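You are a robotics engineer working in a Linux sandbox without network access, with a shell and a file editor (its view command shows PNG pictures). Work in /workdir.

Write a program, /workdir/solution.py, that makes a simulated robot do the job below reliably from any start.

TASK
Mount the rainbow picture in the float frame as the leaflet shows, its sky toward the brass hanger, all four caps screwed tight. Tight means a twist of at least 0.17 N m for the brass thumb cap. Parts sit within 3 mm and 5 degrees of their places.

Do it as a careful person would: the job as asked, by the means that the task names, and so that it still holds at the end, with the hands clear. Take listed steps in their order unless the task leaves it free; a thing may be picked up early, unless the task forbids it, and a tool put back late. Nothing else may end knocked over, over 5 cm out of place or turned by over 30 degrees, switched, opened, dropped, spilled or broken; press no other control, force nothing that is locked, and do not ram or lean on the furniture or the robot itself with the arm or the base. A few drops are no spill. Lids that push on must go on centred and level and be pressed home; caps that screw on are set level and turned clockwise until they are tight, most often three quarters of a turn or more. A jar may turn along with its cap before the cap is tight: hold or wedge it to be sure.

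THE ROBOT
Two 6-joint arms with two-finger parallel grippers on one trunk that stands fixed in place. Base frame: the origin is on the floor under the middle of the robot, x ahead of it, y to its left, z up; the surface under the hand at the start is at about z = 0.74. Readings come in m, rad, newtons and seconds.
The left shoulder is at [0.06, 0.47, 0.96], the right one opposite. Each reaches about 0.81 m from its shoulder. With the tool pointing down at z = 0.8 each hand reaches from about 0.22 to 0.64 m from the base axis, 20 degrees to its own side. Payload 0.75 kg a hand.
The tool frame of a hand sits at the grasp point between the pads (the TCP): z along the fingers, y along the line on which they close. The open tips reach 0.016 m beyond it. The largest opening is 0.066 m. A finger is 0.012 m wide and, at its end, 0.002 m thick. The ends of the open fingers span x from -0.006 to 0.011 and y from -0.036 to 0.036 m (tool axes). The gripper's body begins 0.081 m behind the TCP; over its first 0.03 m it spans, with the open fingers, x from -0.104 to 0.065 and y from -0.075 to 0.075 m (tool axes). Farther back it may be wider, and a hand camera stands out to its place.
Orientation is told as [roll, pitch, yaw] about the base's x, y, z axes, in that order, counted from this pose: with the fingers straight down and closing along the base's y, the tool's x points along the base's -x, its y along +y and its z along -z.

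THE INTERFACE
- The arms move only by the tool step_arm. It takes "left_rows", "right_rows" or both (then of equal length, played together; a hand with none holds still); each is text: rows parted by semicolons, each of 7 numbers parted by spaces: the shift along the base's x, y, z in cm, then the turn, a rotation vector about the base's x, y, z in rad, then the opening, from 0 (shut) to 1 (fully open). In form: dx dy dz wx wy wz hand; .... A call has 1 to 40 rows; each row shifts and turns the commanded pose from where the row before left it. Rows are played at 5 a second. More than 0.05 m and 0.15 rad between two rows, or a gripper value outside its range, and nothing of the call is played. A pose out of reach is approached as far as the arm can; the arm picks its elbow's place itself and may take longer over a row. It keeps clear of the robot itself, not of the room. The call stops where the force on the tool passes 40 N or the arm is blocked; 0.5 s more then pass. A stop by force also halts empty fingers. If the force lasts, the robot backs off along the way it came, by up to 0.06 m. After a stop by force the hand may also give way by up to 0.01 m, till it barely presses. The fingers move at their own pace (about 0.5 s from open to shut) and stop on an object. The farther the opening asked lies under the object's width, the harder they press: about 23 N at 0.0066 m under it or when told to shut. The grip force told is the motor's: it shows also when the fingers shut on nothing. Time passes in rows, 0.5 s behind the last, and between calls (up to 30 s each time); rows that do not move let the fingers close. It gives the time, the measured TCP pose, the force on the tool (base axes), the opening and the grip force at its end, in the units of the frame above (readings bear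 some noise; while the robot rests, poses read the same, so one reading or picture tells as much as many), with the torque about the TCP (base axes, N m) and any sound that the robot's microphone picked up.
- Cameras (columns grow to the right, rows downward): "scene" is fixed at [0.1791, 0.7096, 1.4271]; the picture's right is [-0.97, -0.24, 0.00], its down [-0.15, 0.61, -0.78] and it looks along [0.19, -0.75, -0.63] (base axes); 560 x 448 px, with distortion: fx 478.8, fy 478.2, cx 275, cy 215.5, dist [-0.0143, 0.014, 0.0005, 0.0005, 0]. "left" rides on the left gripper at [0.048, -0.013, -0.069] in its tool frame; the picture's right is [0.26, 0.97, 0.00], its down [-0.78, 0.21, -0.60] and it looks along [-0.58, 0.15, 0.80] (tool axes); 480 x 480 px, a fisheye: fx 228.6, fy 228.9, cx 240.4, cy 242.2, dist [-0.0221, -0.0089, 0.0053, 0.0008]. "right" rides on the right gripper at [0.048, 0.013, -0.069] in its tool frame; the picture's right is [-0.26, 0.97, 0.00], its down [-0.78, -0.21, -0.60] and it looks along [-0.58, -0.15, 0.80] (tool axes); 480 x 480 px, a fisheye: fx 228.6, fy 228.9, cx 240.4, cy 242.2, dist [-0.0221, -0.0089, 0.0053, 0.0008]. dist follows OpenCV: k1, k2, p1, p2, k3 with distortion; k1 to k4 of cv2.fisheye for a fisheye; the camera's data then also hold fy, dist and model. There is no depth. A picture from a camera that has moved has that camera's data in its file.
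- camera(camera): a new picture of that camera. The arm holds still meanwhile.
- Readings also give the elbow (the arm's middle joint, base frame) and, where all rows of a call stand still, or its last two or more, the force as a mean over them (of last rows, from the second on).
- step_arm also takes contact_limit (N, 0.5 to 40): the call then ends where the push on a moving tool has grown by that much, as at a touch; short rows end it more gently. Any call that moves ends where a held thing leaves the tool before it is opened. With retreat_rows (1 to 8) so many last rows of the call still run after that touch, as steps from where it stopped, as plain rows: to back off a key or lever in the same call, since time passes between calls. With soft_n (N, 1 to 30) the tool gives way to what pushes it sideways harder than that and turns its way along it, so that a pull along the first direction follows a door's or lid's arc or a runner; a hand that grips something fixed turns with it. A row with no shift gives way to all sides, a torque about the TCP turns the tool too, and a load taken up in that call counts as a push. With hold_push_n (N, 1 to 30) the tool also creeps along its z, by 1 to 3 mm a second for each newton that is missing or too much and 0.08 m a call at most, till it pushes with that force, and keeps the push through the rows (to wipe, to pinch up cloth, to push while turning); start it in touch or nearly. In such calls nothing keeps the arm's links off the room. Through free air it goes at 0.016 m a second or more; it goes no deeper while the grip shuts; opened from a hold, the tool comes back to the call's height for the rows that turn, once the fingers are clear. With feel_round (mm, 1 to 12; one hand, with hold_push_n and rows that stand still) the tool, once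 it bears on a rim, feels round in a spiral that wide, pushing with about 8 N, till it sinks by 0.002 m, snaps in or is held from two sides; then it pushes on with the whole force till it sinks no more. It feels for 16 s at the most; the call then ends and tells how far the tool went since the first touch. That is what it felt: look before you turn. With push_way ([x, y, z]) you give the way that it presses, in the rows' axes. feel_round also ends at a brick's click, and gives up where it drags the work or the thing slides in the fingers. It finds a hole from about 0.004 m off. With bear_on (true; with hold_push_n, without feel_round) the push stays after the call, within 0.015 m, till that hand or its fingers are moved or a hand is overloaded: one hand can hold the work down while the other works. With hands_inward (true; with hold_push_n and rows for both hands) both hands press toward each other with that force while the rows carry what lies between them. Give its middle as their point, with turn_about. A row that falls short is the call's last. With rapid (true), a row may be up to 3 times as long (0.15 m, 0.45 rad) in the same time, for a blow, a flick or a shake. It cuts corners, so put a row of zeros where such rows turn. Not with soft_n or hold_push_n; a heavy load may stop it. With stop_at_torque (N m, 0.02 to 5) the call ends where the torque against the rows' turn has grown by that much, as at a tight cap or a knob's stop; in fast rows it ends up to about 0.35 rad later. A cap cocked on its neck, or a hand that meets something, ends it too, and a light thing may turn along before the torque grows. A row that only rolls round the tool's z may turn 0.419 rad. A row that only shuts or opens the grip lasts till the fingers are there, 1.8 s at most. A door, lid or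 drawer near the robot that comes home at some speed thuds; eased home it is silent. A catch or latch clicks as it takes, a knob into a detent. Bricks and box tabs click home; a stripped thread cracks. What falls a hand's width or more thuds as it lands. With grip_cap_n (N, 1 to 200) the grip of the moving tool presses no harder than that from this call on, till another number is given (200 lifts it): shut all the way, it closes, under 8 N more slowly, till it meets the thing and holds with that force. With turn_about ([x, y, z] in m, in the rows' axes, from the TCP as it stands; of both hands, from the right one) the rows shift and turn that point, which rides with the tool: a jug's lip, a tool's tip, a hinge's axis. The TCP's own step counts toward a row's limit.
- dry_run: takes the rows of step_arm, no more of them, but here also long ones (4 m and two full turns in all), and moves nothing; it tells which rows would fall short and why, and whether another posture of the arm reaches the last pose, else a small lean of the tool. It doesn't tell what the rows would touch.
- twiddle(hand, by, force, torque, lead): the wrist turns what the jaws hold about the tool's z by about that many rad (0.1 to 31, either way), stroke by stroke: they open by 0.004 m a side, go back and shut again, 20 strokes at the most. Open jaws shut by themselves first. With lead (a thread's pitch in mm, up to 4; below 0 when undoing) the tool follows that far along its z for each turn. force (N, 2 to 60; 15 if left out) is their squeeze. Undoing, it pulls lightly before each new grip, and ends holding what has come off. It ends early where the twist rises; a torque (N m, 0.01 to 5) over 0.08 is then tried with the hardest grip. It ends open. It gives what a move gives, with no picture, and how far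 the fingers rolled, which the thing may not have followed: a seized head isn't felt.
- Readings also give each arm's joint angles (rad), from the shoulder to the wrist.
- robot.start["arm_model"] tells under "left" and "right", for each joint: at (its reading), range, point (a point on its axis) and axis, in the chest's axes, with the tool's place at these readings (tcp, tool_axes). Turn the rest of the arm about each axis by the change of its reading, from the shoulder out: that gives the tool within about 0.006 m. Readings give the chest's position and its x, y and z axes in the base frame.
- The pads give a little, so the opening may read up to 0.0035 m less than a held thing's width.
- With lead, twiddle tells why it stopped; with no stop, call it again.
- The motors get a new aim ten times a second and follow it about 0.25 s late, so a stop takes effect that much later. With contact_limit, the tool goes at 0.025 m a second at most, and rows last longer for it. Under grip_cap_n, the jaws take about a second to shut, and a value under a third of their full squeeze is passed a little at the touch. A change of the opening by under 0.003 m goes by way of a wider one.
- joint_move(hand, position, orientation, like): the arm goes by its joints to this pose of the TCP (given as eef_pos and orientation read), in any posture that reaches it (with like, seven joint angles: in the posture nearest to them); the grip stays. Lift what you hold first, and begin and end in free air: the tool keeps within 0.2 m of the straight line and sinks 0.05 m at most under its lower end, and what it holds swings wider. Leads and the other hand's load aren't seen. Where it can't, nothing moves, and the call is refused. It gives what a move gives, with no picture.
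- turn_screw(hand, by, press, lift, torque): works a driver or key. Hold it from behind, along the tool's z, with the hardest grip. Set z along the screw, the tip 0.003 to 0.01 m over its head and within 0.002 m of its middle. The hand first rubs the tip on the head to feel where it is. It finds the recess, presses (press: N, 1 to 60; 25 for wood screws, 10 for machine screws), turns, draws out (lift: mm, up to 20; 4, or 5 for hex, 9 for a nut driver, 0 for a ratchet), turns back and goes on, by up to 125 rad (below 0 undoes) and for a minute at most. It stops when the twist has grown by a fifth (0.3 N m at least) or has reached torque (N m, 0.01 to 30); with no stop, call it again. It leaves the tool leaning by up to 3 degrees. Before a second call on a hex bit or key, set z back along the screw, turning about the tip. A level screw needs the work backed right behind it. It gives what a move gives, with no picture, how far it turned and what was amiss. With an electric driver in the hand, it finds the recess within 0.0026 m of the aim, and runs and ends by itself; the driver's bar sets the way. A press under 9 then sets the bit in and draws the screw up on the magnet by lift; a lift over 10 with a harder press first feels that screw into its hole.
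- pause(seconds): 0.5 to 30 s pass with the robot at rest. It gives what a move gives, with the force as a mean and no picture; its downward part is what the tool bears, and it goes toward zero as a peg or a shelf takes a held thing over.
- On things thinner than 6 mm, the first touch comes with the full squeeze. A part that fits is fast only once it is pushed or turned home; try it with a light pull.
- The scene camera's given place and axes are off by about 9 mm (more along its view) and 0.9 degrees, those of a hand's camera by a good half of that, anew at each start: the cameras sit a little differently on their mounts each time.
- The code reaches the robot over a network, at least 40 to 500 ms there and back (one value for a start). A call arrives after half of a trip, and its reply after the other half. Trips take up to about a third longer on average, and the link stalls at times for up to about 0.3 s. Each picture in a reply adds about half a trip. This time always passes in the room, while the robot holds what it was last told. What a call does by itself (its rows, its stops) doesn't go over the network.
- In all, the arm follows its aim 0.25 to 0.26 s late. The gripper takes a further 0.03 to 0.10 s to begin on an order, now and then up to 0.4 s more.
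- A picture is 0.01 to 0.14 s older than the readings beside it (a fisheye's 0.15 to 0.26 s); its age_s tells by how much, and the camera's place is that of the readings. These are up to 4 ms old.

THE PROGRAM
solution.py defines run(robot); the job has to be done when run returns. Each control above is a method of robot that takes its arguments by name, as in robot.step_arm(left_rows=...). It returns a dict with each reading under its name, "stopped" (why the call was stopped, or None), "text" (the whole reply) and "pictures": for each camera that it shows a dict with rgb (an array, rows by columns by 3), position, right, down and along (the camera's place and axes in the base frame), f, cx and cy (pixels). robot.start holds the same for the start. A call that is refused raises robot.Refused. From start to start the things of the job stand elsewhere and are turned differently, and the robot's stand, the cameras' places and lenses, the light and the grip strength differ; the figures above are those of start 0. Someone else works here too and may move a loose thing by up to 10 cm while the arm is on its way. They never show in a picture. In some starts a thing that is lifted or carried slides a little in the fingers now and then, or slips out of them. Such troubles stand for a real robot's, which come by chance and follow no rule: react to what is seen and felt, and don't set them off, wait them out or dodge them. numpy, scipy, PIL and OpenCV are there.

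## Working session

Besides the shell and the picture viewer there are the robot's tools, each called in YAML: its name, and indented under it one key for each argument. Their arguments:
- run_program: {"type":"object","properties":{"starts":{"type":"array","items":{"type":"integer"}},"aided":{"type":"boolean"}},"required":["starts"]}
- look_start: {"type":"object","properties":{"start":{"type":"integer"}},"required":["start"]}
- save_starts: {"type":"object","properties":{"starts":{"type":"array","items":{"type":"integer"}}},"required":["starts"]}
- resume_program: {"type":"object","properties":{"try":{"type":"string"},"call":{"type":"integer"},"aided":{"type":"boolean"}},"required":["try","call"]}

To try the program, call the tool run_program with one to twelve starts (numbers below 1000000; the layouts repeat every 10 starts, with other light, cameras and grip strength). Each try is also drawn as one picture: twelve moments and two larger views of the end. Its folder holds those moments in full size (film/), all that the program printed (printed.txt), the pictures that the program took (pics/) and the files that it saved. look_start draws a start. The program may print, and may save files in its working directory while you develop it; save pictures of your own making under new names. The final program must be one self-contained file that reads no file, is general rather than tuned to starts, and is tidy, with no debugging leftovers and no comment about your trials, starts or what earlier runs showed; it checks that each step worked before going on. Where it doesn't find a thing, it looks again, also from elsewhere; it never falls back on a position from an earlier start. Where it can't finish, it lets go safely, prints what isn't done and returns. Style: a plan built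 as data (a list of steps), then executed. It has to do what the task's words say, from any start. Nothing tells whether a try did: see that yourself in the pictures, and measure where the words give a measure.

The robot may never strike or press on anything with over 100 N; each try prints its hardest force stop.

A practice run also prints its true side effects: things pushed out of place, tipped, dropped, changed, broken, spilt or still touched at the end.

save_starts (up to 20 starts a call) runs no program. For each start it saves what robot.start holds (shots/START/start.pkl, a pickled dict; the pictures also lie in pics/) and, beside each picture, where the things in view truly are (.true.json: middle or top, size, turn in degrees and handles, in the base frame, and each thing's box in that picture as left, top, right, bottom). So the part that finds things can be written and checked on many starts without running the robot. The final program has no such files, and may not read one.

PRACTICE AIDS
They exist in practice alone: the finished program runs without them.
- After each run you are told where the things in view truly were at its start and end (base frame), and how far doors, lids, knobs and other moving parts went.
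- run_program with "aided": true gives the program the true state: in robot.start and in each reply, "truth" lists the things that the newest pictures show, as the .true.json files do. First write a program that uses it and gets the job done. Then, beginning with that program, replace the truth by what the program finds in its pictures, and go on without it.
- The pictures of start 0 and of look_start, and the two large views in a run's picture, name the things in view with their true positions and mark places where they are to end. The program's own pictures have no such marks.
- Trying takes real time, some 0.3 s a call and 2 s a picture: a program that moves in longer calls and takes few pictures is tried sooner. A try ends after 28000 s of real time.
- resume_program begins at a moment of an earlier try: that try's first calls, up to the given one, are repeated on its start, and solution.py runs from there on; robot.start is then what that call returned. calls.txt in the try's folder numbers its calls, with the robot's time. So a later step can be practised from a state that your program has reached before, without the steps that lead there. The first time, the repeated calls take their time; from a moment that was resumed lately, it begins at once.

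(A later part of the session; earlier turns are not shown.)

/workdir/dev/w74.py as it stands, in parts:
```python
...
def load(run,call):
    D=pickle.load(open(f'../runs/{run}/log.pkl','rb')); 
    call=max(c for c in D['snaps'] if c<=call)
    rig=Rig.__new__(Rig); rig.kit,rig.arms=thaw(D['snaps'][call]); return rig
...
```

run_program:
  starts: [101,104,105,108,111,113,114,115,118,123,124,128]
  aided: true

```text
start 101: the program ran to its end; ended at 1091 s after 384 calls; force stops 0; side effects: none; picture: runs/018_start101/film.png
truly, at the start (base frame, m): rainbow gem panel middle [0.385, 0.165, 0.776], turned -90.0 degrees; clear acrylic pane middle [0.385, -0.375, 0.775], turned -90.0 degrees; silver spacer middle [0.531, 0.279, 0.758], turned 69.0 degrees; silver spacer middle [0.294, 0.132, 0.758], turned 33.0 degrees; silver spacer middle [0.441, 0.039, 0.758], turned 43.0 degrees; silver spacer middle [0.583, 0.108, 0.758], turned 76.0 degrees; brass thumb cap middle [0.295, -0.068, 0.756], turned -75.0 degrees; brass thumb cap middle [0.619, -0.219, 0.748], turned -103.0 degrees; brass thumb cap middle [0.532, -0.27, 0.756], turned -45.0 degrees; brass thumb cap middle [0.492, -0.372, 0.756], turned -10.0 degrees; walnut frame back middle [0.467, -0.105, 0.774], turned -90.0 degrees; frame project board middle [0.445, -0.105, 0.756], turned -90.0 degrees
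truly, at the end (base frame, m): rainbow gem panel middle [0.384, 0.165, 0.776], turned -91.0 degrees; clear acrylic pane middle [0.388, -0.369, 0.775], turned -94.0 degrees; silver spacer middle [0.531, 0.279, 0.758], turned 69.0 degrees; silver spacer middle [0.546, 0.103, 0.758], turned -36.0 degrees; silver spacer middle [0.431, -0.243, 0.757], turned 155.0 degrees; silver spacer middle [0.32, -0.496, 0.757], turned -1.0 degrees; brass thumb cap middle [0.295, -0.068, 0.756], turned -75.0 degrees; brass thumb cap middle [0.619, -0.219, 0.748], turned -103.0 degrees; brass thumb cap middle [0.323, -0.014, 0.757], turned -124.0 degrees; brass thumb cap middle [0.317, -0.195, 0.757], turned 177.0 degrees; pink t-shirt middle [0.614, 0.435, 0.776], its own corners (two of the hem, then the upper outer ends) [[0.607, 0.499, 0.745], [0.594, 0.467, 0.746], [0.633, 0.357, 0.745], [0.582, 0.513, 0.746]], the middle of its top edge [0.646, 0.494, 0.777], 20% lying open; walnut frame back middle [0.467, -0.105, 0.774], turned -90.0 degrees; frame project board middle [0.445, -0.105, 0.756], turned -90.0 degrees; white washing basket middle [0.715, 0.44, 0.77], turned -90.0 degrees
While trying to awkward: a spacer did not stay where it was put.
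While trying to awkward: a spacer did not stay where it was put.
The picture is mounted.

start 104: the program ran to its end; ended at 953 s after 352 calls; force stops 0; side effects: none; picture: runs/018_start104/film.png
truly, at the start (base frame, m): rainbow gem panel middle [0.435, 0.165, 0.776], turned -90.0 degrees; clear acrylic pane middle [0.435, -0.375, 0.775], turned -90.0 degrees; silver spacer middle [0.675, 0.216, 0.748], turned -79.0 degrees; silver spacer middle [0.636, 0.101, 0.758], turned 81.0 degrees; silver spacer middle [0.691, -0.169, 0.748], turned -89.0 degrees; silver spacer middle [0.349, 0.193, 0.758], turned -8.0 degrees; brass thumb cap middle [0.616, -0.382, 0.756], turned -53.0 degrees; brass thumb cap middle [0.362, -0.13, 0.756], turned 175.0 degrees; brass thumb cap middle [0.53, -0.436, 0.756], turned 124.0 degrees; brass thumb cap middle [0.614, -0.435, 0.756], turned -131.0 degrees; walnut frame back middle [0.517, -0.105, 0.774], turned -90.0 degrees; frame project board middle [0.495, -0.105, 0.756], turned -90.0 degrees
truly, at the end (base frame, m): rainbow gem panel middle [0.435, 0.165, 0.776], turned -90.0 degrees; clear acrylic pane middle [0.435, -0.375, 0.775], turned -90.0 degrees; silver spacer middle [0.675, 0.216, 0.748], turned -79.0 degrees; silver spacer middle [0.369, -0.015, 0.758], turned 110.0 degrees; silver spacer middle [0.691, -0.169, 0.748], turned -89.0 degrees; silver spacer middle [0.349, 0.193, 0.758], turned -8.0 degrees; brass thumb cap middle [0.373, -0.075, 0.756], turned -114.0 degrees; brass thumb cap middle [0.371, -0.135, 0.757], turned 136.0 degrees; brass thumb cap middle [0.53, -0.436, 0.756], turned 124.0 degrees; brass thumb cap middle [0.614, -0.435, 0.756], turned -131.0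 degrees; pink t-shirt middle [0.664, 0.435, 0.776], its own corners (two of the hem, then the upper outer ends) [[0.657, 0.499, 0.745], [0.644, 0.467, 0.746], [0.683, 0.357, 0.745], [0.632, 0.513, 0.746]], the middle of its top edge [0.696, 0.494, 0.777], 20% lying open; walnut frame back middle [0.518, -0.105, 0.774], turned -90.0 degrees; frame project board middle [0.495, -0.105, 0.756], turned -90.0 degrees
The picture is mounted.

start 105: the program ran to its end; ended at 880 s after 332 calls; force stops 0; side effects: none; picture: runs/018_start105/film.png
truly, at the start (base frame, m): rainbow gem panel middle [0.385, 0.215, 0.776], turned -90.0 degrees; clear acrylic pane middle [0.385, -0.325, 0.775], turned -90.0 degrees; silver spacer middle [0.584, 0.367, 0.748], turned -179.0 degrees; silver spacer middle [0.644, 0.182, 0.749], turned 124.0 degrees; silver spacer middle [0.603, 0.305, 0.758], turned 30.0 degrees; silver spacer middle [0.387, 0.33, 0.758], turned 49.0 degrees; brass thumb cap middle [0.292, -0.253, 0.756], turned 24.0 degrees; brass thumb cap middle [0.515, -0.382, 0.756], turned 157.0 degrees; brass thumb cap middle [0.446, -0.447, 0.756], turned -162.0 degrees; brass thumb cap middle [0.512, -0.201, 0.756], turned -17.0 degrees; walnut frame back middle [0.467, -0.055, 0.774], turned -90.0 degrees; frame project board middle [0.445, -0.055, 0.756], turned -90.0 degrees; float frame leaflet middle [0.739, -0.112, 0.873], turned -89.0 degrees
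truly, at the end (base frame, m): rainbow gem panel middle [0.385, 0.215, 0.776], turned -90.0 degrees; clear acrylic pane middle [0.386, -0.321, 0.775], turned -93.0 degrees; silver spacer middle [0.584, 0.367, 0.748], turned -179.0 degrees; silver spacer middle [0.321, -0.177, 0.758], turned 62.0 degrees; silver spacer middle [0.319, 0.005, 0.758], turned 114.0 degrees; silver spacer middle [0.387, 0.33, 0.758], turned 49.0 degrees; brass thumb cap middle [0.292, -0.253, 0.756], turned 24.0 degrees; brass thumb cap middle [0.321, -0.052, 0.757], turned 6.0 degrees; brass thumb cap middle [0.446, -0.447, 0.756], turned -162.0 degrees; brass thumb cap middle [0.572, 0.095, 0.757], turned 175.0 degrees; pink t-shirt middle [0.614, 0.485, 0.776], its own corners (two of the hem, then the upper outer ends) [[0.607, 0.549, 0.745], [0.594, 0.517, 0.746], [0.632, 0.407, 0.745], [0.582, 0.563, 0.746]], the middle of its top edge [0.646, 0.545, 0.777], 20% lying open; walnut frame back middle [0.467, -0.055, 0.774], turned -90.0 degrees; frame project board middle [0.445, -0.055, 0.756], turned -90.0 degrees
The picture is mounted.

start 108: the program ran to its end; ended at 1068 s after 383 calls; force stops 0; side effects: none; picture: runs/018_start108/film.png
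truly, at the start (base frame, m): rainbow gem panel middle [0.435, 0.215, 0.776], turned -90.0 degrees; clear acrylic pane middle [0.435, -0.325, 0.775], turned -90.0 degrees; silver spacer middle [0.536, 0.315, 0.758], turned -100.0 degrees; silver spacer middle [0.594, 0.103, 0.758], turned -102.0 degrees; silver spacer middle [0.468, 0.366, 0.748], turned 0.0 degrees; silver spacer middle [0.355, -0.008, 0.758], turned 126.0 degrees; brass thumb cap middle [0.532, -0.199, 0.756], turned 146.0 degrees; brass thumb cap middle [0.547, -0.274, 0.756], turned -117.0 degrees; brass thumb cap middle [0.538, -0.345, 0.756], turned 18.0 degrees; brass thumb cap middle [0.671, -0.149, 0.748], turned 100.0 degrees; walnut frame back middle [0.517, -0.055, 0.774], turned -90.0 degrees; frame project board middle [0.495, -0.055, 0.756], turned -90.0 degrees
truly, at the end (base frame, m): rainbow gem panel middle [0.44, 0.209, 0.776], turned -91.0 degrees; clear acrylic pane middle [0.435, -0.325, 0.775], turned -90.0 degrees; silver spacer middle [0.511, 0.078, 0.757], turned 78.0 degrees; silver spacer middle [0.527, 0.231, 0.758], turned 110.0 degrees; silver spacer middle [0.468, 0.366, 0.748], turned 0.0 degrees; silver spacer middle [0.342, 0.234, 0.757], turned 90.0 degrees; brass thumb cap middle [0.532, -0.199, 0.756], turned 146.0 degrees; brass thumb cap middle [0.547, -0.274, 0.756], turned -117.0 degrees; brass thumb cap middle [0.538, -0.345, 0.756], turned 18.0 degrees; brass thumb cap middle [0.372, -0.054, 0.756], turned 93.0 degrees; pink t-shirt middle [0.664, 0.485, 0.776], its own corners (two of the hem, then the upper outer ends) [[0.657, 0.549, 0.745], [0.644, 0.517, 0.746], [0.683, 0.407, 0.745], [0.632, 0.563, 0.746]], the middle of its top edge [0.696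, 0.544, 0.777], 20% lying open; walnut frame back middle [0.517, -0.055, 0.774], turned -90.0 degrees; frame project board middle [0.495, -0.055, 0.756], turned -90.0 degrees
While trying to awkward: a spacer did not stay where it was put.
While trying to awkward: a spacer did not stay where it was put.
While trying to awkward: a spacer did not stay where it was put.
Not done: awkward; fetch

start 111: the program ran to its end; ended at 896 s after 319 calls; force stops 0; side effects: none; picture: runs/018_start111/film.png
truly, at the start (base frame, m): rainbow gem panel middle [0.385, 0.165, 0.776], turned -90.0 degrees; clear acrylic pane middle [0.385, -0.375, 0.775], turned -90.0 degrees; silver spacer middle [0.531, 0.279, 0.758], turned 69.0 degrees; silver spacer middle [0.294, 0.132, 0.758], turned 33.0 degrees; silver spacer middle [0.441, 0.039, 0.758], turned 43.0 degrees; silver spacer middle [0.583, 0.108, 0.758], turned 76.0 degrees; brass thumb cap middle [0.295, -0.068, 0.756], turned -75.0 degrees; brass thumb cap middle [0.619, -0.219, 0.748], turned -103.0 degrees; brass thumb cap middle [0.532, -0.27, 0.756], turned -45.0 degrees; brass thumb cap middle [0.492, -0.372, 0.756], turned -10.0 degrees; walnut frame back middle [0.467, -0.105, 0.774], turned -90.0 degrees; frame project board middle [0.445, -0.105, 0.756], turned -90.0 degrees
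truly, at the end (base frame, m): rainbow gem panel middle [0.385, 0.165, 0.776], turned -90.0 degrees; clear acrylic pane middle [0.385, -0.375, 0.775], turned -90.0 degrees; silver spacer middle [0.531, 0.279, 0.758], turned 69.0 degrees; silver spacer middle [0.294, 0.132, 0.758], turned 33.0 degrees; silver spacer middle [0.32, -0.167, 0.758], turned -127.0 degrees; silver spacer middle [0.521, 0.074, 0.758], turned 68.0 degrees; brass thumb cap middle [0.323, -0.019, 0.757], turned 15.0 degrees; brass thumb cap middle [0.619, -0.219, 0.748], turned -103.0 degrees; brass thumb cap middle [0.32, -0.076, 0.761], turned -100.0 degrees; brass thumb cap middle [0.492, -0.372, 0.756], turned -10.0 degrees; pink t-shirt middle [0.614, 0.435, 0.776], its own corners (two of the hem, then the upper outer ends) [[0.607, 0.499, 0.745], [0.594, 0.467, 0.746], [0.633, 0.357, 0.745], [0.582, 0.513, 0.746]], the middle of its top edge [0.646, 0.494, 0.777], 20% lying open; walnut frame back middle [0.467, -0.105, 0.774], turned -90.0 degrees; frame project board middle [0.445, -0.105, 0.756], turned -90.0 degrees; white washing basket middle [0.715, 0.44, 0.77], turned -90.0 degrees
The picture is mounted.

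start 113: the program ran to its end; ended at 1038 s after 388 calls; force stops 0; side effects: none; picture: runs/018_start113/film.png
truly, at the start (base frame, m): rainbow gem panel middle [0.385, 0.115, 0.776], turned -90.0 degrees; clear acrylic pane middle [0.385, -0.425, 0.775], turned -90.0 degrees; silver spacer middle [0.315, -0.019, 0.758], turned -101.0 degrees; silver spacer middle [0.626, 0.073, 0.749], turned 128.0 degrees; silver spacer middle [0.324, -0.102, 0.758], turned -130.0 degrees; silver spacer middle [0.288, 0.072, 0.758], turned 83.0 degrees; brass thumb cap middle [0.502, -0.31, 0.756], turned -79.0 degrees; brass thumb cap middle [0.618, -0.274, 0.748], turned -167.0 degrees; brass thumb cap middle [0.501, -0.368, 0.756], turned 4.0 degrees; brass thumb cap middle [0.456, -0.3, 0.756], turned 6.0 degrees; walnut frame back middle [0.467, -0.155, 0.774], turned -90.0 degrees; frame project board middle [0.445, -0.155, 0.756], turned -90.0 degrees
truly, at the end (base frame, m): rainbow gem panel middle [0.386, 0.122, 0.776], turned -90.0 degrees; clear acrylic pane middle [0.385, -0.425, 0.775], turned -90.0 degrees; silver spacer middle [0.319, -0.037, 0.758], turned -103.0 degrees; silver spacer middle [0.655, 0.159, 0.749], turned 127.0 degrees; silver spacer middle [0.373, 0.239, 0.757], turned -171.0 degrees; silver spacer middle [0.288, 0.072, 0.758], turned 83.0 degrees; brass thumb cap middle [0.321, -0.096, 0.757], turned 161.0 degrees; brass thumb cap middle [0.618, -0.274, 0.748], turned -167.0 degrees; brass thumb cap middle [0.501, -0.368, 0.756], turned 4.0 degrees; brass thumb cap middle [0.32, -0.155, 0.757], turned 43.0 degrees; walnut frame back middle [0.467, -0.155, 0.774], turned -90.0 degrees; pink t-shirt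 middle [0.614, 0.385, 0.776], its own corners (two of the hem, then the upper outer ends) [[0.607, 0.449, 0.745], [0.594, 0.417, 0.746], [0.633, 0.307, 0.745], [0.582, 0.463, 0.746]], the middle of its top edge [0.646, 0.444, 0.777], 20% lying open; frame project board middle [0.445, -0.155, 0.756], turned -90.0 degrees; white washing basket middle [0.715, 0.39, 0.77], turned -90.0 degrees
While trying to awkward: a spacer was no longer in its place.
While trying to awkward: a spacer did not stay where it was put.
The picture is mounted.

start 114: the program ran to its end; ended at 1035 s after 409 calls; force stops 0; side effects: none; picture: runs/018_start114/film.png
truly, at the start (base frame, m): rainbow gem panel middle [0.435, 0.165, 0.776], turned -90.0 degrees; clear acrylic pane middle [0.435, -0.375, 0.775], turned -90.0 degrees; silver spacer middle [0.675, 0.216, 0.748], turned -79.0 degrees; silver spacer middle [0.636, 0.101, 0.758], turned 81.0 degrees; silver spacer middle [0.691, -0.169, 0.748], turned -89.0 degrees; silver spacer middle [0.349, 0.193, 0.758], turned -8.0 degrees; brass thumb cap middle [0.616, -0.382, 0.756], turned -53.0 degrees; brass thumb cap middle [0.362, -0.13, 0.756], turned 175.0 degrees; brass thumb cap middle [0.53, -0.436, 0.756], turned 124.0 degrees; brass thumb cap middle [0.614, -0.435, 0.756], turned -131.0 degrees; walnut frame back middle [0.517, -0.105, 0.774], turned -90.0 degrees; frame project board middle [0.495, -0.105, 0.756], turned -90.0 degrees
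truly, at the end (base frame, m): rainbow gem panel middle [0.426, 0.165, 0.776], turned -87.0 degrees; clear acrylic pane middle [0.418, -0.371, 0.775], turned -82.0 degrees; silver spacer middle [0.675, 0.216, 0.748], turned -79.0 degrees; silver spacer middle [0.455, -0.501, 0.757], turned 3.0 degrees; silver spacer middle [0.691, -0.169, 0.748], turned -89.0 degrees; silver spacer middle [0.311, -0.479, 0.749], turned 25.0 degrees; brass thumb cap middle [0.616, -0.382, 0.756], turned -53.0 degrees; brass thumb cap middle [0.369, -0.078, 0.756], turned 175.0 degrees; brass thumb cap middle [0.53, -0.436, 0.756], turned 124.0 degrees; brass thumb cap middle [0.372, -0.142, 0.756], turned -89.0 degrees; pink t-shirt middle [0.664, 0.435, 0.776], its own corners (two of the hem, then the upper outer ends) [[0.657, 0.499, 0.745], [0.644, 0.467, 0.746], [0.683, 0.357, 0.745], [0.632, 0.513, 0.746]], the middle of its top edge [0.696, 0.494, 0.777], 20% lying open; walnut frame back middle [0.517, -0.105, 0.774], turned -90.0 degrees; frame project board middle [0.495, -0.105, 0.756], turned -90.0 degrees
While trying to awkward: a spacer did not stay where it was put.
While trying to awkward: a spacer did not stay where it was put.
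While trying to awkward: a spacer did not stay where it was put.
Not done: awkward; fetch

start 115: the program ran to its end; ended at 1066 s after 432 calls; force stops 0; side effects: none; picture: runs/018_start115/film.png
truly, at the start (base frame, m): rainbow gem panel middle [0.385, 0.215, 0.776], turned -90.0 degrees; clear acrylic pane middle [0.385, -0.325, 0.775], turned -90.0 degrees; silver spacer middle [0.584, 0.367, 0.748], turned -179.0 degrees; silver spacer middle [0.644, 0.182, 0.749], turned 124.0 degrees; silver spacer middle [0.603, 0.305, 0.758], turned 30.0 degrees; silver spacer middle [0.387, 0.33, 0.758], turned 49.0 degrees; brass thumb cap middle [0.292, -0.253, 0.756], turned 24.0 degrees; brass thumb cap middle [0.515, -0.382, 0.756], turned 157.0 degrees; brass thumb cap middle [0.446, -0.447, 0.756], turned -162.0 degrees; brass thumb cap middle [0.512, -0.201, 0.756], turned -17.0 degrees; walnut frame back middle [0.467, -0.055, 0.774], turned -90.0 degrees; frame project board middle [0.445, -0.055, 0.756], turned -90.0 degrees; float frame leaflet middle [0.739, -0.112, 0.873], turned -89.0 degrees
truly, at the end (base frame, m): rainbow gem panel middle [0.393, 0.221, 0.776], turned -91.0 degrees; clear acrylic pane middle [0.397, -0.325, 0.775], turned -90.0 degrees; silver spacer middle [0.584, 0.367, 0.748], turned -179.0 degrees; silver spacer middle [0.49, 0.222, 0.757], turned -92.0 degrees; silver spacer middle [0.486, -0.323, 0.757], turned -89.0 degrees; silver spacer middle [0.445, 0.342, 0.757], turned -2.0 degrees; brass thumb cap middle [0.292, -0.253, 0.756], turned 24.0 degrees; brass thumb cap middle [0.32, 0.007, 0.761], turned 90.0 degrees; brass thumb cap middle [0.446, -0.447, 0.756], turned -162.0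 degrees; brass thumb cap middle [0.481, -0.19, 0.756], turned 107.0 degrees; pink t-shirt middle [0.614, 0.485, 0.776], its own corners (two of the hem, then the upper outer ends) [[0.607, 0.549, 0.745], [0.594, 0.517, 0.746], [0.632, 0.407, 0.745], [0.582, 0.563, 0.746]], the middle of its top edge [0.646, 0.545, 0.777], 20% lying open; walnut frame back middle [0.467, -0.055, 0.774], turned -90.0 degrees; frame project board middle [0.445, -0.055, 0.756], turned -90.0 degrees
While trying to awkward: the right arm was held up or lost its load.
While trying to awkward: a spacer did not stay where it was put.
While trying to awkward: a spacer did not stay where it was put.
While trying to awkward: a spacer did not stay where it was put.
Not done: awkward; fetch

start 118: the program ran to its end; ended at 1038 s after 398 calls; force stops 0; side effects: none; picture: runs/018_start118/film.png
truly, at the start (base frame, m): rainbow gem panel middle [0.435, 0.215, 0.776], turned -90.0 degrees; clear acrylic pane middle [0.435, -0.325, 0.775], turned -90.0 degrees; silver spacer middle [0.536, 0.315, 0.758], turned -100.0 degrees; silver spacer middle [0.594, 0.103, 0.758], turned -102.0 degrees; silver spacer middle [0.468, 0.366, 0.748], turned 0.0 degrees; silver spacer middle [0.355, -0.008, 0.758], turned 126.0 degrees; brass thumb cap middle [0.532, -0.199, 0.756], turned 146.0 degrees; brass thumb cap middle [0.547, -0.274, 0.756], turned -117.0 degrees; brass thumb cap middle [0.538, -0.345, 0.756], turned 18.0 degrees; brass thumb cap middle [0.671, -0.149, 0.748], turned 100.0 degrees; walnut frame back middle [0.517, -0.055, 0.774], turned -90.0 degrees; frame project board middle [0.495, -0.055, 0.756], turned -90.0 degrees
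truly, at the end (base frame, m): rainbow gem panel middle [0.435, 0.215, 0.776], turned -90.0 degrees; clear acrylic pane middle [0.435, -0.325, 0.775], turned -90.0 degrees; silver spacer middle [0.37, 0.065, 0.758], turned -115.0 degrees; silver spacer middle [0.594, 0.103, 0.758], turned -102.0 degrees; silver spacer middle [0.468, 0.366, 0.748], turned 0.0 degrees; silver spacer middle [0.369, 0.005, 0.758], turned 12.0 degrees; brass thumb cap middle [0.532, -0.199, 0.756], turned 146.0 degrees; brass thumb cap middle [0.696, -0.116, 0.752], turned -145.0 degrees; brass thumb cap middle [0.369, -0.055, 0.757], turned -133.0 degrees; brass thumb cap middle [0.671, -0.149, 0.748], turned 100.0 degrees; pink t-shirt middle [0.664, 0.485, 0.776], its own corners (two of the hem, then the upper outer ends) [[0.657, 0.549, 0.745], [0.644, 0.517, 0.746], [0.683, 0.407, 0.745], [0.632, 0.563, 0.746]], the middle of its top edge [0.696, 0.544, 0.777], 20% lying open; walnut frame back middle [0.517, -0.055, 0.774], turned -90.0 degrees; frame project board middle [0.495, -0.055, 0.756], turned -90.0 degrees
While trying to fetch: the left arm was held up or lost its load.
While trying to fetch: a spacer was no longer in its place.
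While trying to awkward: a cap did not stay where it was put.
The picture is mounted.

start 123: the program ran to its end; ended at 1070 s after 420 calls; force stops 0; side effects: none; picture: runs/018_start123/film.png
truly, at the start (base frame, m): rainbow gem panel middle [0.385, 0.115, 0.776], turned -90.0 degrees; clear acrylic pane middle [0.385, -0.425, 0.775], turned -90.0 degrees; silver spacer middle [0.315, -0.019, 0.758], turned -101.0 degrees; silver spacer middle [0.626, 0.073, 0.749], turned 128.0 degrees; silver spacer middle [0.324, -0.102, 0.758], turned -130.0 degrees; silver spacer middle [0.288, 0.072, 0.758], turned 83.0 degrees; brass thumb cap middle [0.502, -0.31, 0.756], turned -79.0 degrees; brass thumb cap middle [0.618, -0.274, 0.748], turned -167.0 degrees; brass thumb cap middle [0.501, -0.368, 0.756], turned 4.0 degrees; brass thumb cap middle [0.456, -0.3, 0.756], turned 6.0 degrees; walnut frame back middle [0.467, -0.155, 0.774], turned -90.0 degrees; frame project board middle [0.445, -0.155, 0.756], turned -90.0 degrees
truly, at the end (base frame, m): rainbow gem panel middle [0.385, 0.124, 0.776], turned -85.0 degrees; clear acrylic pane middle [0.385, -0.425, 0.775], turned -90.0 degrees; silver spacer middle [0.315, -0.019, 0.758], turned -101.0 degrees; silver spacer middle [0.44, 0.278, 0.748], turned -33.0 degrees; silver spacer middle [0.385, 0.266, 0.748], turned -33.0 degrees; silver spacer middle [0.409, 0.266, 0.749], turned 14.0 degrees; brass thumb cap middle [0.646, 0.003, 0.748], turned -170.0 degrees; brass thumb cap middle [0.618, -0.274, 0.748], turned -167.0 degrees; brass thumb cap middle [0.319, -0.217, 0.757], turned -171.0 degrees; brass thumb cap middle [0.456, -0.3, 0.756], turned 6.0 degrees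; pink t-shirt middle [0.615, 0.385, 0.776], its own corners (two of the hem, then the upper outer ends) [[0.608, 0.449, 0.745], [0.595, 0.417, 0.746], [0.634, 0.307, 0.745], [0.583, 0.463, 0.746]], the middle of its top edge [0.647, 0.444, 0.777], 20% lying open; walnut frame back middle [0.467, -0.155, 0.774], turned -90.0 degrees; frame project board middle [0.445, -0.155, 0.756], turned -90.0 degrees; white washing basket middle [0.716, 0.39, 0.77], turned -90.0 degrees
While trying to fetch: a spacer did not stay where it was put.
While trying to fetch: a cap was no longer in its place.
While trying to awkward: a spacer did not stay where it was put.
While trying to awkward: a spacer did not stay where it was put.
While trying to awkward: a spacer did not stay where it was put.
Not done: awkward; fetch

start 124: the program ran to its end; ended at 1006 s after 382 calls; force stops 1, the hardest at 40 N; side effects: none; picture: runs/018_start124/film.png
truly, at the start (base frame, m): rainbow gem panel middle [0.435, 0.165, 0.776], turned -90.0 degrees; clear acrylic pane middle [0.435, -0.375, 0.775], turned -90.0 degrees; silver spacer middle [0.675, 0.216, 0.748], turned -79.0 degrees; silver spacer middle [0.636, 0.101, 0.758], turned 81.0 degrees; silver spacer middle [0.691, -0.169, 0.748], turned -89.0 degrees; silver spacer middle [0.349, 0.193, 0.758], turned -8.0 degrees; brass thumb cap middle [0.616, -0.382, 0.756], turned -53.0 degrees; brass thumb cap middle [0.362, -0.13, 0.756], turned 175.0 degrees; brass thumb cap middle [0.53, -0.436, 0.756], turned 124.0 degrees; brass thumb cap middle [0.614, -0.435, 0.756], turned -131.0 degrees; walnut frame back middle [0.517, -0.105, 0.774], turned -90.0 degrees; frame project board middle [0.495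, -0.105, 0.756], turned -90.0 degrees
truly, at the end (base frame, m): rainbow gem panel middle [0.436, 0.178, 0.776], turned -89.0 degrees; clear acrylic pane middle [0.435, -0.375, 0.775], turned -90.0 degrees; silver spacer middle [0.675, 0.216, 0.748], turned -79.0 degrees; silver spacer middle [0.487, 0.326, 0.748], turned 113.0 degrees; silver spacer middle [0.691, -0.169, 0.748], turned -89.0 degrees; silver spacer middle [0.438, 0.332, 0.748], turned 179.0 degrees; brass thumb cap middle [0.616, -0.382, 0.756], turned -53.0 degrees; brass thumb cap middle [0.362, -0.13, 0.756], turned 175.0 degrees; brass thumb cap middle [0.53, -0.436, 0.756], turned 124.0 degrees; brass thumb cap middle [0.371, -0.077, 0.757], turned -43.0 degrees; pink t-shirt middle [0.665, 0.436, 0.776], its own corners (two of the hem, then the upper outer ends) [[0.658, 0.5, 0.745], [0.645, 0.468, 0.746], [0.684, 0.358, 0.745], [0.633, 0.514, 0.746]], the middle of its top edge [0.698, 0.496, 0.777], 20% lying open; walnut frame back middle [0.517, -0.105, 0.774], turned -90.0 degrees; frame project board middle [0.495, -0.105, 0.756], turned -90.0 degrees
While trying to awkward: a spacer did not stay where it was put.
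While trying to awkward: a spacer did not stay where it was put.
While trying to awkward: a spacer was not caught.
Not done: awkward; fetch

start 128: the program ran to its end; ended at 990 s after 397 calls; force stops 0; side effects: none; picture: runs/018_start128/film.png
truly, at the start (base frame, m): rainbow gem panel middle [0.435, 0.215, 0.776], turned -90.0 degrees; clear acrylic pane middle [0.435, -0.325, 0.775], turned -90.0 degrees; silver spacer middle [0.536, 0.315, 0.758], turned -100.0 degrees; silver spacer middle [0.594, 0.103, 0.758], turned -102.0 degrees; silver spacer middle [0.468, 0.366, 0.748], turned 0.0 degrees; silver spacer middle [0.355, -0.008, 0.758], turned 126.0 degrees; brass thumb cap middle [0.532, -0.199, 0.756], turned 146.0 degrees; brass thumb cap middle [0.547, -0.274, 0.756], turned -117.0 degrees; brass thumb cap middle [0.538, -0.345, 0.756], turned 18.0 degrees; brass thumb cap middle [0.671, -0.149, 0.748], turned 100.0 degrees; walnut frame back middle [0.517, -0.055, 0.774], turned -90.0 degrees; frame project board middle [0.495, -0.055, 0.756], turned -90.0 degrees
truly, at the end (base frame, m): rainbow gem panel middle [0.434, 0.213, 0.776], turned -92.0 degrees; clear acrylic pane middle [0.435, -0.32, 0.775], turned -90.0 degrees; silver spacer middle [0.452, 0.337, 0.757], turned -1.0 degrees; silver spacer middle [0.468, 0.366, 0.748], turned 0.0 degrees; silver spacer middle [0.701, 0.133, 0.748], turned -142.0 degrees; brass thumb cap middle [0.547, -0.274, 0.756], turned -117.0 degrees; brass thumb cap middle [0.372, 0.064, 0.757], turned -94.0 degrees; brass thumb cap middle [0.373, -0.055, 0.757], turned 100.0 degrees; pink t-shirt middle [0.663, 0.491, 0.776], its own corners (two of the hem,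 then the upper outer ends) [[0.657, 0.555, 0.745], [0.643, 0.523, 0.746], [0.68, 0.413, 0.745], [0.632, 0.569, 0.746]], the middle of its top edge [0.696, 0.55, 0.777], 20% lying open; walnut frame back middle [0.517, -0.055, 0.774], turned -90.0 degrees; frame project board middle [0.495, -0.055, 0.756], turned -90.0 degrees
While trying to awkward: a spacer did not stay where it was put.
While trying to awkward: a spacer did not stay where it was put.
While trying to awkward: a spacer did not stay where it was put.
While trying to awkward: min() iterable argument is empty.
Not done: awkward; fetch
```

```bash
cd /workdir; for d in runs/018_*; do echo "## $d"; grep -h 'AWKWARD\|FETCH\|LOST\|!!\|  *pick [sc]' $d/out.txt | awk '/AWKWARD/{printf "\n%s", $0; a=1; next} /FETCH /{a=0; printf " | %s %s %s %s %s %s %s %s", $3,$4,$5,$6,$7,$8,$9,$10; next} /FETCHED/{printf " OK"; next} / pick /{ if(!a) printf " [%s %s]", $(NF-2), $NF; next} {printf " <<%s>>", $0}' | sed 's/AWKWARD //; s/did not stay where it was put/nostay/g' | grep -v '^[0-9]*  5.*nostay' | cut -c1-260; done
```

```text
## runs/018_start101

50  0 spacer(198 136 9) d 736.26 cost 5.47 16 6.46 | spacer(197 134 9)0.72 T(197 133 9 y118 t0) [6.43 49] OK
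91  1 spacerL-60(186 151 9) d 717.65 cost 3.11 6 5.02 | spacerL-60(186 152 9)0.62 T(186 151 8 y-150 t90) [3.41 -45] OK
135  2 cap(190 51 8) d 724.07 cost 4.46 25 15.92 | cap(192 51 8)0.71 T(192 51 8 y-94 t0) [5.54 41] OK
178  3 spacerL20(205 26 9) d 722.03 cost 4.16 46 21.47 | spacerL8(202 29 9)0.58 T(202 29 8 y-84 t90) [5.29 -47] OK
224  4 capL110(56 -247 21) d 473.04 cost 0.51 122 4.62 | capL108(60 -245 21)0.65 T(60 -245 21 y18 t85) [2.13 -39] OK
336  5 spacer(15 185 18) d 563.17 cost 1.86 50 15.92 | spacer(13 185 18)0.86 T(13 185 18 y-156 t0) [14.17 -9] OK
## runs/018_start104

64  0 spacer(195 231 9) d 727.63 cost 3.38 10 5.09 | spacerU(195 231 9)0.62 T(195 230 9 y101 t0) [4.99 45] OK
107  1 spacerL0(203 273 9) d 716.48 cost 3.17 8 5.30 | spacerL0(201 272 9)0.64 T(202 271 8 y-90 t90) [3.78 -45] OK
155  2 cap(194 -18 8) d 734.31 cost 5.70 16 6.32 | cap(194 -17 8)0.76 T(194 -17 8 y-84 t0) [6.29 45] OK
200  3 spacerL-40(190 201 9) d 738.45 cost 3.85 10 5.81 | spacerL-41(191 203 9)0.55 T(191 202 8 y-130 t90) [4.37 -39] OK
255  4 capL110(-110 -97 21) d 435.01 cost 0.51 130 18.24 | capL113(-112 -98 21)0.64 T(-112 -98 21 y-148 t85) [1.10 -45] OK
300  5 spacer(120 31 18) d 695.57 cost 1.99 156 3.27 | spacer(120 31 18)0.77 T(120 31 18 y-171 t0) [2.86 -30] OK
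## runs/018_start105

61  0 spacer(192 92 9) d 737.27 cost 3.33 44 6.15 | spacerU(193 93 9)0.62 T(193 92 9 y-19 t0) [5.82 49] OK
105  1 spacerL-50(204 116 9) d 734.31 cost 4.06 38 6.83 | spacerL-48(203 114 9)0.50 T(204 114 8 y-141 t90) [4.46 -41] OK
151  2 cap(176 28 8) d 717.86 cost 3.04 36 4.00 | cap(177 29 8)0.77 T(177 29 8 y-63 t0) [3.66 -38] OK
195  3 spacerL0(194 145 9) d 709.65 cost 2.48 8 16.28 | spacerL1(194 146 9)0.60 T(194 146 8 y-90 t90) [3.26 -45] OK
248  4 capL80(-136 -98 21) d 405.18 cost 0.00 105 3.17 | capL79(-136 -98 21)0.66 T(-136 -97 21 y-11 t85) [1.30 -39] OK
292  5 spacer(-124 -377 18) d 267.34 cost 2.03 52 2.27 | spacer(-119 -378 18)0.85 T(-119 -377 18 y25 t0) [0.28 -11] OK
## runs/018_start108

57  0 spacer(204 -106 9) d 724.36 cost 3.96 76 6.08 | spacerU(205 -101 9)0.64 T(205 -102 9 y136 t0) [5.13 -43] OK
104  1 spacerL-20(203 189 9) d 734.43 cost 3.86 26 5.55 | spacerL-21(203 187 9)0.55 T(203 186 8 y-110 t90) [4.35 -39] OK
151  2 cap(167 -35 8) d 724.53 cost 19.08 3 38.01 | cap(167 -35 8)0.75 T(168 -35 8 y101 t0) [18.80 49] OK
197  3 spacerL0(198 -120 9) d 712.09 cost 2.69 6 5.36 | spacerL-1(198 -117 9)0.70 T(199 -118 8 y-90 t90) [3.30 -45] OK
239  4 capL-70(-121 -385 21) d 329.03 cost 0.71 43 4.95 | capL-66(-126 -387 21)0.51 T(-125 -387 21 y21 t85) [2.82 -45] OK
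## runs/018_start111

50  0 spacer(204 147 9) d 734.92 cost 5.86 26 6.64 | spacer(204 147 9)0.65 T(205 146 9 y116 t0) [6.39 49] OK
89  1 spacerL60(198 11 9) d 708.21 cost 3.03 10 21.13 | spacerL58(197 9 9)0.44 T(198 9 8 y150 t90) [3.61 -45] OK
136  2 cap(201 146 8) d 733.43 cost 4.99 27 6.26 | cap(201 146 8)0.71 T(201 145 8 y15 t0) [5.67 47] OK
179  3 spacerL20(195 40 9) d 720.88 cost 3.63 36 21.02 | spacerL19(195 40 9)0.55 T(195 40 8 y109 t90) [4.65 -47] OK
226  4 capL-170(94 -142 21) d 542.89 cost 0.57 100 4.28 | capL-167(95 -145 21)0.59 T(94 -145 21 y89 t85) [2.67 62] OK
272  5 spacer(86 128 18) d 656.33 cost 1.38 48 0.90 | spacer(85 126 18)0.82 T(85 125 18 y68 t0) [1.16 -34] OK
## runs/018_start113

50  0 spacer(202 235 9) d 725.09 cost 5.19 32 6.03 <<53  LOST spacer(172 234 9)0.72 was no longer in its place 32.10 T(189 281 9 y127 t0)>>
63  0 spacer(192 204 9) d 735.10 cost 3.19 44 6.08 | spacerU(193 205 9)0.62 T(193 204 9 y-120 t0) [5.71 49] OK
113  1 spacerL-50(179 192 9) d 731.24 cost 3.15 46 15.79 | spacerL-52(181 193 9)0.62 T(181 191 8 y41 t90) [3.98 -41] OK
161  2 cap(189 86 8) d 713.44 cost 3.55 34 4.02 | cap(190 88 8)0.76 T(189 88 8 y-169 t0) [4.12 39] OK
204  3 spacerL-50(205 242 9) d 724.11 cost 3.83 6 6.12 | spacerL-49(205 243 9)0.53 T(205 241 8 y40 t90) [4.58 -39] OK
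257  4 capL-100(-28 -134 21) d 414.20 cost 15.35 25 30.38 | capL-98(-32 -135 21)0.60 T(-32 -136 21 y-9 t85) [4.70 56] OK
343  5 spacer(129 -2 18) d 615.29 cost 0.82 26 0.97 | spacer(129 1 18)0.77 T(129 1 18 y-101 t0) [0.92 11] OK
## runs/018_start114

64  0 spacer(185 198 9) d 735.39 cost 4.25 38 5.89 | spacerU(185 197 9)0.64 T(185 196 9 y111 t0) [5.24 49] OK
107  1 spacerL-30(186 196 9) d 736.87 cost 3.17 12 4.85 | spacerL-31(187 195 9)0.59 T(187 194 8 y-120 t90) [3.79 -39] OK
155  2 cap(195 226 8) d 729.23 cost 4.13 34 4.97 | cap(194 224 8)0.76 T(195 224 8 y-175 t0) [4.87 -43] OK
208  3 spacerL-20(200 247 9) d 723.93 cost 2.80 8 4.92 | spacerL-21(200 247 9)0.61 T(201 246 8 y-110 t90) [3.40 -45] OK
256  4 capL-70(79 -321 21) d 533.96 cost 0.51 116 5.67 | capL-68(79 -320 21)0.62 T(79 -321 21 y-158 t85) [2.60 -45] OK
## runs/018_start115

55  0 spacer(183 86 9) d 734.09 cost 3.27 54 6.15 | spacer(181 86 9)0.70 T(182 87 9 y-29 t0) [5.74 45] OK
95  1 spacerL-40(205 149 9) d 717.45 cost 2.73 16 4.94 | spacerL-37(207 149 9)0.44 T(206 148 8 y-129 t90) [3.43 -45] OK
143  2 cap(185 5 8) d 712.06 cost 3.03 7 3.50 <<158  !! step_arm stopped in row 8 (right hand): the held thing left the tool; the commanded pose is now the measured one {'stopped in row 8 (right hand)': 'the held thing left the tool; the commanded pose is now 
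172  2 cap(201 19 8) d 733.67 cost 5.38 24 6.49 | cap(203 21 8)0.69 T(203 20 8 y-62 t0) [6.68 49] OK
216  3 spacerL-50(188 92 9) d 734.72 cost 3.68 42 5.69 | spacerL-51(187 93 9)0.64 T(187 93 8 y-140 t90) [3.79 -39] OK
263  4 capL110(-74 -159 21) d 406.46 cost 0.86 22 5.32 | capL-71(-76 -158 21)0.49 T(-76 -158 21 y18 t85) [3.44 124] OK
## runs/018_start118

57  0 spacer(195 -79 9) d 726.97 cost 3.27 78 5.45 | spacer(196 -76 9)0.70 T(196 -77 9 y130 t0) [5.74 45] OK
100  1 spacerL-50(198 219 9) d 716.13 cost 2.97 6 5.50 | spacerL-52(197 216 9)0.58 T(197 216 8 y-141 t90) [3.48 -45] <<136  !! step_arm stopped in row 8 (left hand): the held thing left the tool; the commanded pose is now the measured one {'stopped in row 8 (l
181  2 cap(193 -79 8) d 724.55 cost 4.04 43 5.43 | cap(195 -78 8)0.71 T(195 -78 8 y139 t0) [4.88 -43] OK
226  3 spacerL30(172 -43 9) d 723.68 cost 3.41 34 19.87 | spacerL29(171 -43 9)0.65 T(172 -43 8 y-60 t90) [14.10 -43] OK
278  4 capL-130(149 -67 21) d 690.58 cost 1.20 16 4.07 <<299  LOST capL-132(150 -69 21)0.71 nostay 66.00 T(166 -94 8 y100 t0)>>
315  4 capL-140(-134 32 21) d 545.85 cost 0.34 195 2.92 | capL-141(-134 33 21)0.63 T(-134 32 21 y128 t85) [1.47 -34] OK
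357  5 spacer(-19 158 18) d 565.92 cost 0.94 26 0.95 | spacer(-20 158 18)0.85 T(-20 158 18 y169 t0) [0.94 -6] OK
## runs/018_start123

50  0 spacer(201 108 9) d 736.20 cost 4.55 24 7.28 | spacer(202 108 9)0.68 T(202 108 9 y-159 t0) [7.41 51] OK
90  1 spacerL-30(198 208 9) d 737.32 cost 4.28 20 6.37 | spacerL-30(197 206 9)0.62 T(197 205 8 y60 t90) [5.08 -39] <<141  LOST spacer(-132 -2 18)0.62 nostay 65.80 T(-131 -6 18 y-117 t0)>> | spacer(171 228 9)0.72 T(167 227 9 y129 t0) [2.19 -39] OK
172  2 cap(198 95 8) d 727.40 cost 5.19 22 6.26 | cap(200 98 8)0.75 T(200 98 8 y-169 t0) [6.05 45] <<206  LOST cap(199 98 8)0.75 was no longer in its place 37.40 T(191 158 8 y-170 t0)>> | cap(191 158 8)0.78 T(191 158 8 y-170 t0)
222  3 spacerL50(200 85 9) d 722.75 cost 3.98 44 20.64 | spacerL48(200 86 9)0.55 T(200 86 8 y140 t90) [5.25 -47] OK
268  4 capL0(23 -159 21) d 450.66 cost 0.20 35 3.40 | capL1(21 -160 21)0.67 T(21 -159 21 y-92 t85) [1.67 -45] OK
## runs/018_start124

64  0 spacer(186 222 9) d 724.31 cost 3.55 86 4.38 | spacerU(187 221 9)0.60 T(187 220 9 y101 t0) [4.34 45] OK
109  1 spacerL-10(201 282 9) d 710.71 cost 2.80 14 4.91 | spacerL-11(204 282 9)0.60 T(204 281 8 y-100 t90) [3.46 -45] OK
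155  2 cap(165 -1 8) d 715.57 cost 3.15 25 15.32 | cap(167 -1 8)0.76 T(168 -1 8 y-51 t0) [3.52 -38] OK
198  3 spacerL40(198 -91 9) d 704.92 cost 3.21 96 4.87 | spacerL41(198 -88 9)0.60 T(198 -88 8 y-49 t90) [20.35 -36] OK
240  4 capL110(-73 382 21) d 419.77 cost 0.87 33 5.39 | capL109(-70 381 21)0.56 T(-70 381 21 y31 t85) [3.42 -45] OK
351  5 spacer(-17 389 18) d 466.99 cost 2.21 48 5.35 <<360  !! step_arm stopped in row 3 (left hand): the force on the tool passed its limit at 40 N (the readings are from after the stop); the commanded pose is now the measured one {'stopped in row 3 (left han
## runs/018_start128

57  0 spacer(197 -87 9) d 726.82 cost 3.43 68 5.55 | spacer(197 -84 9)0.72 T(197 -85 9 y146 t0) [5.69 45] OK
94  1 spacerL-50(189 191 9) d 721.01 cost 2.68 70 5.14 <<118  LOST spacerL-51(192 191 9)0.72 nostay 66.10 T(196 188 8 y-142 t90)>>
134  1 spacerL130(197 243 9) d 704.32 cost 2.69 16 6.03 | spacerL-48(199 244 9)0.56 T(199 243 8 y40 t90) [3.42 -45] OK
184  2 cap(181 -45 8) d 733.07 cost 5.42 11 7.92 | cap(183 -43 8)0.74 T(184 -44 8 y120 t0) [18.00 49] OK
229  3 spacerL20(181 -62 9) d 723.98 cost 2.85 38 21.35 | spacerL18(180 -63 9)0.59 T(180 -62 8 y110 t90) [3.37 -45] OK
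273  4 capL10(25 -322 21) d 484.71 cost 1.86 51 7.30 | capL12(24 -318 21)0.63 T(23 -318 21 y-81 t85) [4.53 56] OK
```

```bash
cd /workdir; awk '$1>=345' runs/018_start124/out.txt | cut -c1-200 | head -16; echo; awk '$1>=315' runs/018_start128/out.txt | grep -v 'load steer\|refit pick' | cut -c1-200; python - <<'EOF'
import pickle,numpy as np
for s in (124,128,123):
    D=pickle.load(open(f'runs/018_start{s}/log.pkl','rb')); last=None
    for i,(n,k,r) in enumerate(D['log']):
        for t in r.get('truth') or []:
            if 'basket' in t['name']:
                c=np.array(t['centre'])
                if last is None or np.abs(c-last).max()>.0005: print(s,i,c-D['O'],t['size'],t['yaw'])
                last=c
EOF
awk '$1>=130 && $1<=181' runs/018_start118/out.txt | cut -c1-160;  awk '$1>=136 && $1<=156' runs/018_start123/out.txt | cut -c1-200
```

```text
348  inspect spacerL85(-67 437 9)0.64 -> spacerL-91(-67 438 9)0.55 T(-67 437 8 y179 t90)
348  parts cap(-144 -25 16)0.74 cap(111 -278 16)0.74 cap(25 -331 16)0.69 spacerL-170(170 322 9)0.67 spacerL0(186 -64 9)0.58 cap(-134 29 16)0.56 spacer(-39 417 9)0.86 spacerL-91(-67 438 9)0.55
348  TROUBLE a spacer did not stay where it was put
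351  AWKWARD 5 spacer(-17 389 18) d 466.99 cost 2.21 48 5.35
351  pick spacer(-39 417 9)0.86 left cost 5.35 lean -28
353   refit pick 0.74 [-38.4 417.6 9.0] T(-39 417 9 y-157 t180) sup 0.90
355   refit pick 0.73 [-38.4 417.9 9.0] T(-39 417 9 y-157 t180) sup 0.89
357   refit pick 0.75 [-38.3 417.5 9.0] T(-39 417 9 y-157 t180) sup 0.89
359   refit pick 0.74 [-37.5 417.4 9.0] T(-38 417 9 y-157 t180) sup 0.88
360  !! step_arm stopped in row 3 (left hand): the force on the tool passed its limit at 40 N (the readings are from after the stop); the commanded pose is now the measured one {'stopped in row 3 (lef
361   refit pick 0.77 [-37.5 417.5 9.0] T(-38 417 9 y-157 t180) sup 0.89
364  LOST spacer(-38 417 9)0.86 was not caught 0.00 T(-18 431 8 y113 t90)
377  inspect spacerL23(-18 432 9)0.54 -> spacerL24(-18 431 9)0.44 T(-18 431 8 y113 t90)
377  parts cap(-144 -25 16)0.74 cap(111 -278 16)0.74 cap(25 -331 16)0.69 spacerL-170(170 322 9)0.67 spacerL0(186 -64 9)0.58 cap(-134 29 16)0.56 spacerL-91(-67 438 9)0.55 spacerL24(-18 431 9)0.44
377  TROUBLE a spacer was not caught
382  end t=1006

317   refit release 0.64 [-132.9 119.6 16.5] T(-133 119 17 y-94 t0) sup 0.88
317  FETCHED cap(-133 120 16)0.63 T(-133 119 17 y-94 t0)
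317  == awkward t=760 [-0.3 0.4] -0.03 T(0 0 34 y-90 t0)
317  AWKWARD 5 spacer(-48 -167 18) d 473.08 cost 1.07 24 1.42
317  pick spacer(-133 60 18)0.59 right cost 1.42 lean -34
324   caught 15.80 [-0.8 0.0 -0.3]
326   load bring 0.66 0.67 [-0.2 0.1 -0.0 1.1] at [-49.0 -168.7 44.7] T(-49 -169 43 y-111 t0) sup 0.57
332   refit release -0.03 [-46.0 -168.5 18.0] T(-47 -138 17 y176 t90) sup 0.83
336   refit shows_at 0.04 [-48.3 -168.2 18.0] T(-47 -138 17 y176 t90) sup 0.88
336  LOST spacer(-48 -168 18)0.59 did not stay where it was put 66.00 T(-47 -138 17 y176 t90)
349  inspect spacerL84(-47 -138 18)0.62 -> spacerL85(-47 -138 18)0.64 T(-47 -138 17 y176 t90)
349  parts cap(42 -219 16)0.75 spacer(31 370 18)0.77 cap(27 -144 16)0.75 spacerL-89(-37 422 9)0.46 spacerL-54(196 189 9)0.56 cap(-131 1 16)0.74 cap(-133 120 16)0.63 spacerL85(-47 -138 18)0.64
349  TROUBLE a spacer did not stay where it was put
352  AWKWARD 5 spacer(-55 371 18) d 422.07 cost 3.09 40 6.67
352  pick spacer(31 370 18)0.77 left cost 6.67 lean 39
365   caught 16.40 [-2.5 -0.0 1.5]
367   load bring 0.65 0.64 [-0.0 -0.0 -0.1 -1.1] at [-54.1 375.9 44.6] T(-55 374 43 y-80 t1) sup 0.55
369  weak view left 0.39 [[38, 75], [5, 32], [7, 41], [27, 49]]
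373   refit release 0.03 [-54.6 370.9 18.0] T(-53 392 17 y-1 t90) sup 0.57
377   refit shows_at 0.07 [-55.3 371.2 18.0] T(-53 392 17 y-1 t90) sup 0.82
377  LOST spacer(-55 371 18)0.77 did not stay where it was put 65.70 T(-53 392 17 y-1 t90)
390  inspect spacerL92(-59 391 18)0.45 -> spacerL-92(-53 392 18)0.54 T(-53 392 17 y-1 t90)
390  parts cap(42 -219 16)0.75 cap(27 -144 16)0.75 spacerL-89(-37 422 9)0.46 spacerL-54(196 189 9)0.56 cap(-131 1 16)0.74 cap(-133 120 16)0.63 spacerL85(-47 -138 18)0.64 spacerL-92(-53 392 18)0.54
390  TROUBLE a spacer did not stay where it was put
397  end t=990
124 6 [0.26  0.545 0.03 ] [0.22, 0.5, 0.06] -90.0
124 360 [0.261 0.545 0.03 ] [0.22, 0.5, 0.06] -90.0
124 365 [0.261 0.546 0.03 ] [0.22, 0.5, 0.06] -90.0
128 6 [0.26  0.545 0.03 ] [0.22, 0.5, 0.06] -90.0
128 359 [0.259 0.549 0.03 ] [0.22, 0.5, 0.06] -91.0
123 6 [0.26  0.545 0.03 ] [0.22, 0.5, 0.06] -90.0
123 331 [0.261 0.545 0.03 ] [0.22, 0.5, 0.06] -90.0
130   refit pick 0.52 [197.0 216.6 9.0] T(197 216 8 y-141 t90) sup 0.73
132   refit pick 0.51 [196.6 216.6 9.0] T(197 216 8 y-141 t90) sup 0.72
134   refit pick 0.50 [196.8 216.5 9.0] T(197 216 8 y-141 t90) sup 0.75
135   caught 16.00 [0.0 0.0 0.3]
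136  !! step_arm stopped in row 8 (left hand): the held thing left the tool; the commanded pose is now the measured one {'stopped in row 8 (left hand)': 'the he
136  TROUBLE the left arm was held up or lost its load
136  LOST spacerL-50(197 217 9)0.58 slipped out of the hand 0.00 T(164 222 9 y3 t180)
149  inspect spacer(164 221 9)0.63 -> spacerU(164 222 9)0.62 T(164 222 9 y3 t180)
149  parts cap(166 -94 8)0.75 spacer(31 370 18)0.77 spacer(89 157 18)0.77 cap(42 -219 16)0.75 cap(33 -290 16)0.74 cap(27 -144 16)0.75 spacerL90(-37 422 9)0.52 s
149  TROUBLE a spacer slipped out of the hand
150  FETCH spacerU(164 222 9)0.62 T(164 222 9 y3 t180)
150  pick spacerU(164 222 9)0.62 left cost 1.59 lean -34
152   refit pick 0.71 [163.1 222.6 9.0] T(164 222 9 y3 t180) sup 0.66
154   refit pick 0.06 [162.6 223.2 9.0] T(189 166 9 y3 t180) sup 0.73
154  LOST spacerU(163 223 9)0.62 was no longer in its place 31.80 T(189 166 9 y3 t180)
161  parts cap(166 -94 8)0.75 spacer(31 370 18)0.77 spacer(89 157 18)0.77 cap(42 -219 16)0.75 cap(33 -290 16)0.74 cap(27 -144 16)0.75 spacerL90(-37 422 9)0.52 s
161  TROUBLE a spacer was no longer in its place
164  FETCH spacer(189 166 9)0.65 T(189 166 9 y3 t180)
164  pick spacer(189 166 9)0.65 left cost 5.46 lean 45
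166   refit pick 0.64 [188.9 166.9 9.0] T(189 166 9 y3 t180) sup 0.75
168   refit pick 0.64 [189.0 166.6 9.0] T(189 166 9 y3 t180) sup 0.72
170   refit pick 0.68 [190.1 166.1 9.0] T(189 166 9 y3 t180) sup 0.60
172   refit pick 0.67 [189.8 166.4 9.0] T(189 166 9 y3 t180) sup 0.63
173   caught 15.80 [-0.7 0.0 0.5]
175   load bring 0.49 0.72 [0.0 0.0 0.0 0.0] at [-138.3 59.6 36.3] T(-137 60 36 y23 t177) sup 0.78
177   load steer 0.78 0.78 [-0.1 -0.0 0.1 1.2] at [-134.6 60.2 24.4] T(-134 60 24 y23 t178) sup 0.66
181   refit release 0.66 [-132.9 59.7 18.0] T(-133 59 18 y23 t180) sup 0.88
181  FETCHED spacer(-133 60 18)0.65 T(-133 59 18 y23 t180)
181  == awkward t=436 [-0.8 -0.3] -0.07 T(0 0 34 y-90 t0)
181  AWKWARD 2 cap(193 -79 8) d 724.55 cost 4.04 43 5.43
181  pick cap(42 -219 16)0.75 right cost 5.43 lean 45
137   refit release 0.27 [-134.7 -2.8 18.0] T(-131 -6 18 y-117 t0) sup 0.86
141   refit shows_at 0.21 [-131.7 -1.7 18.0] T(-131 -6 18 y-117 t0) sup 0.79
141  LOST spacer(-132 -2 18)0.62 did not stay where it was put 65.80 T(-131 -6 18 y-117 t0)
149  parts cap(164 -119 8)0.78 cap(46 -214 16)0.75 cap(47 -155 16)0.78 cap(1 -145 16)0.75 spacer(-140 135 18)0.76 spacer(-167 226 18)0.74 spacer(171 228 9)0.72 spacer(-131 -6 18)0.89
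149  TROUBLE a spacer did not stay where it was put
152  FETCH spacer(171 228 9)0.72 T(167 227 9 y129 t0)
152  pick spacer(171 228 9)0.72 left cost 2.19 lean -39
154   refit pick 0.69 [166.7 228.1 9.0] T(167 227 9 y129 t0) sup 0.80
156   refit pick 0.68 [166.7 228.1 9.0] T(167 227 9 y129 t0) sup 0.79
```

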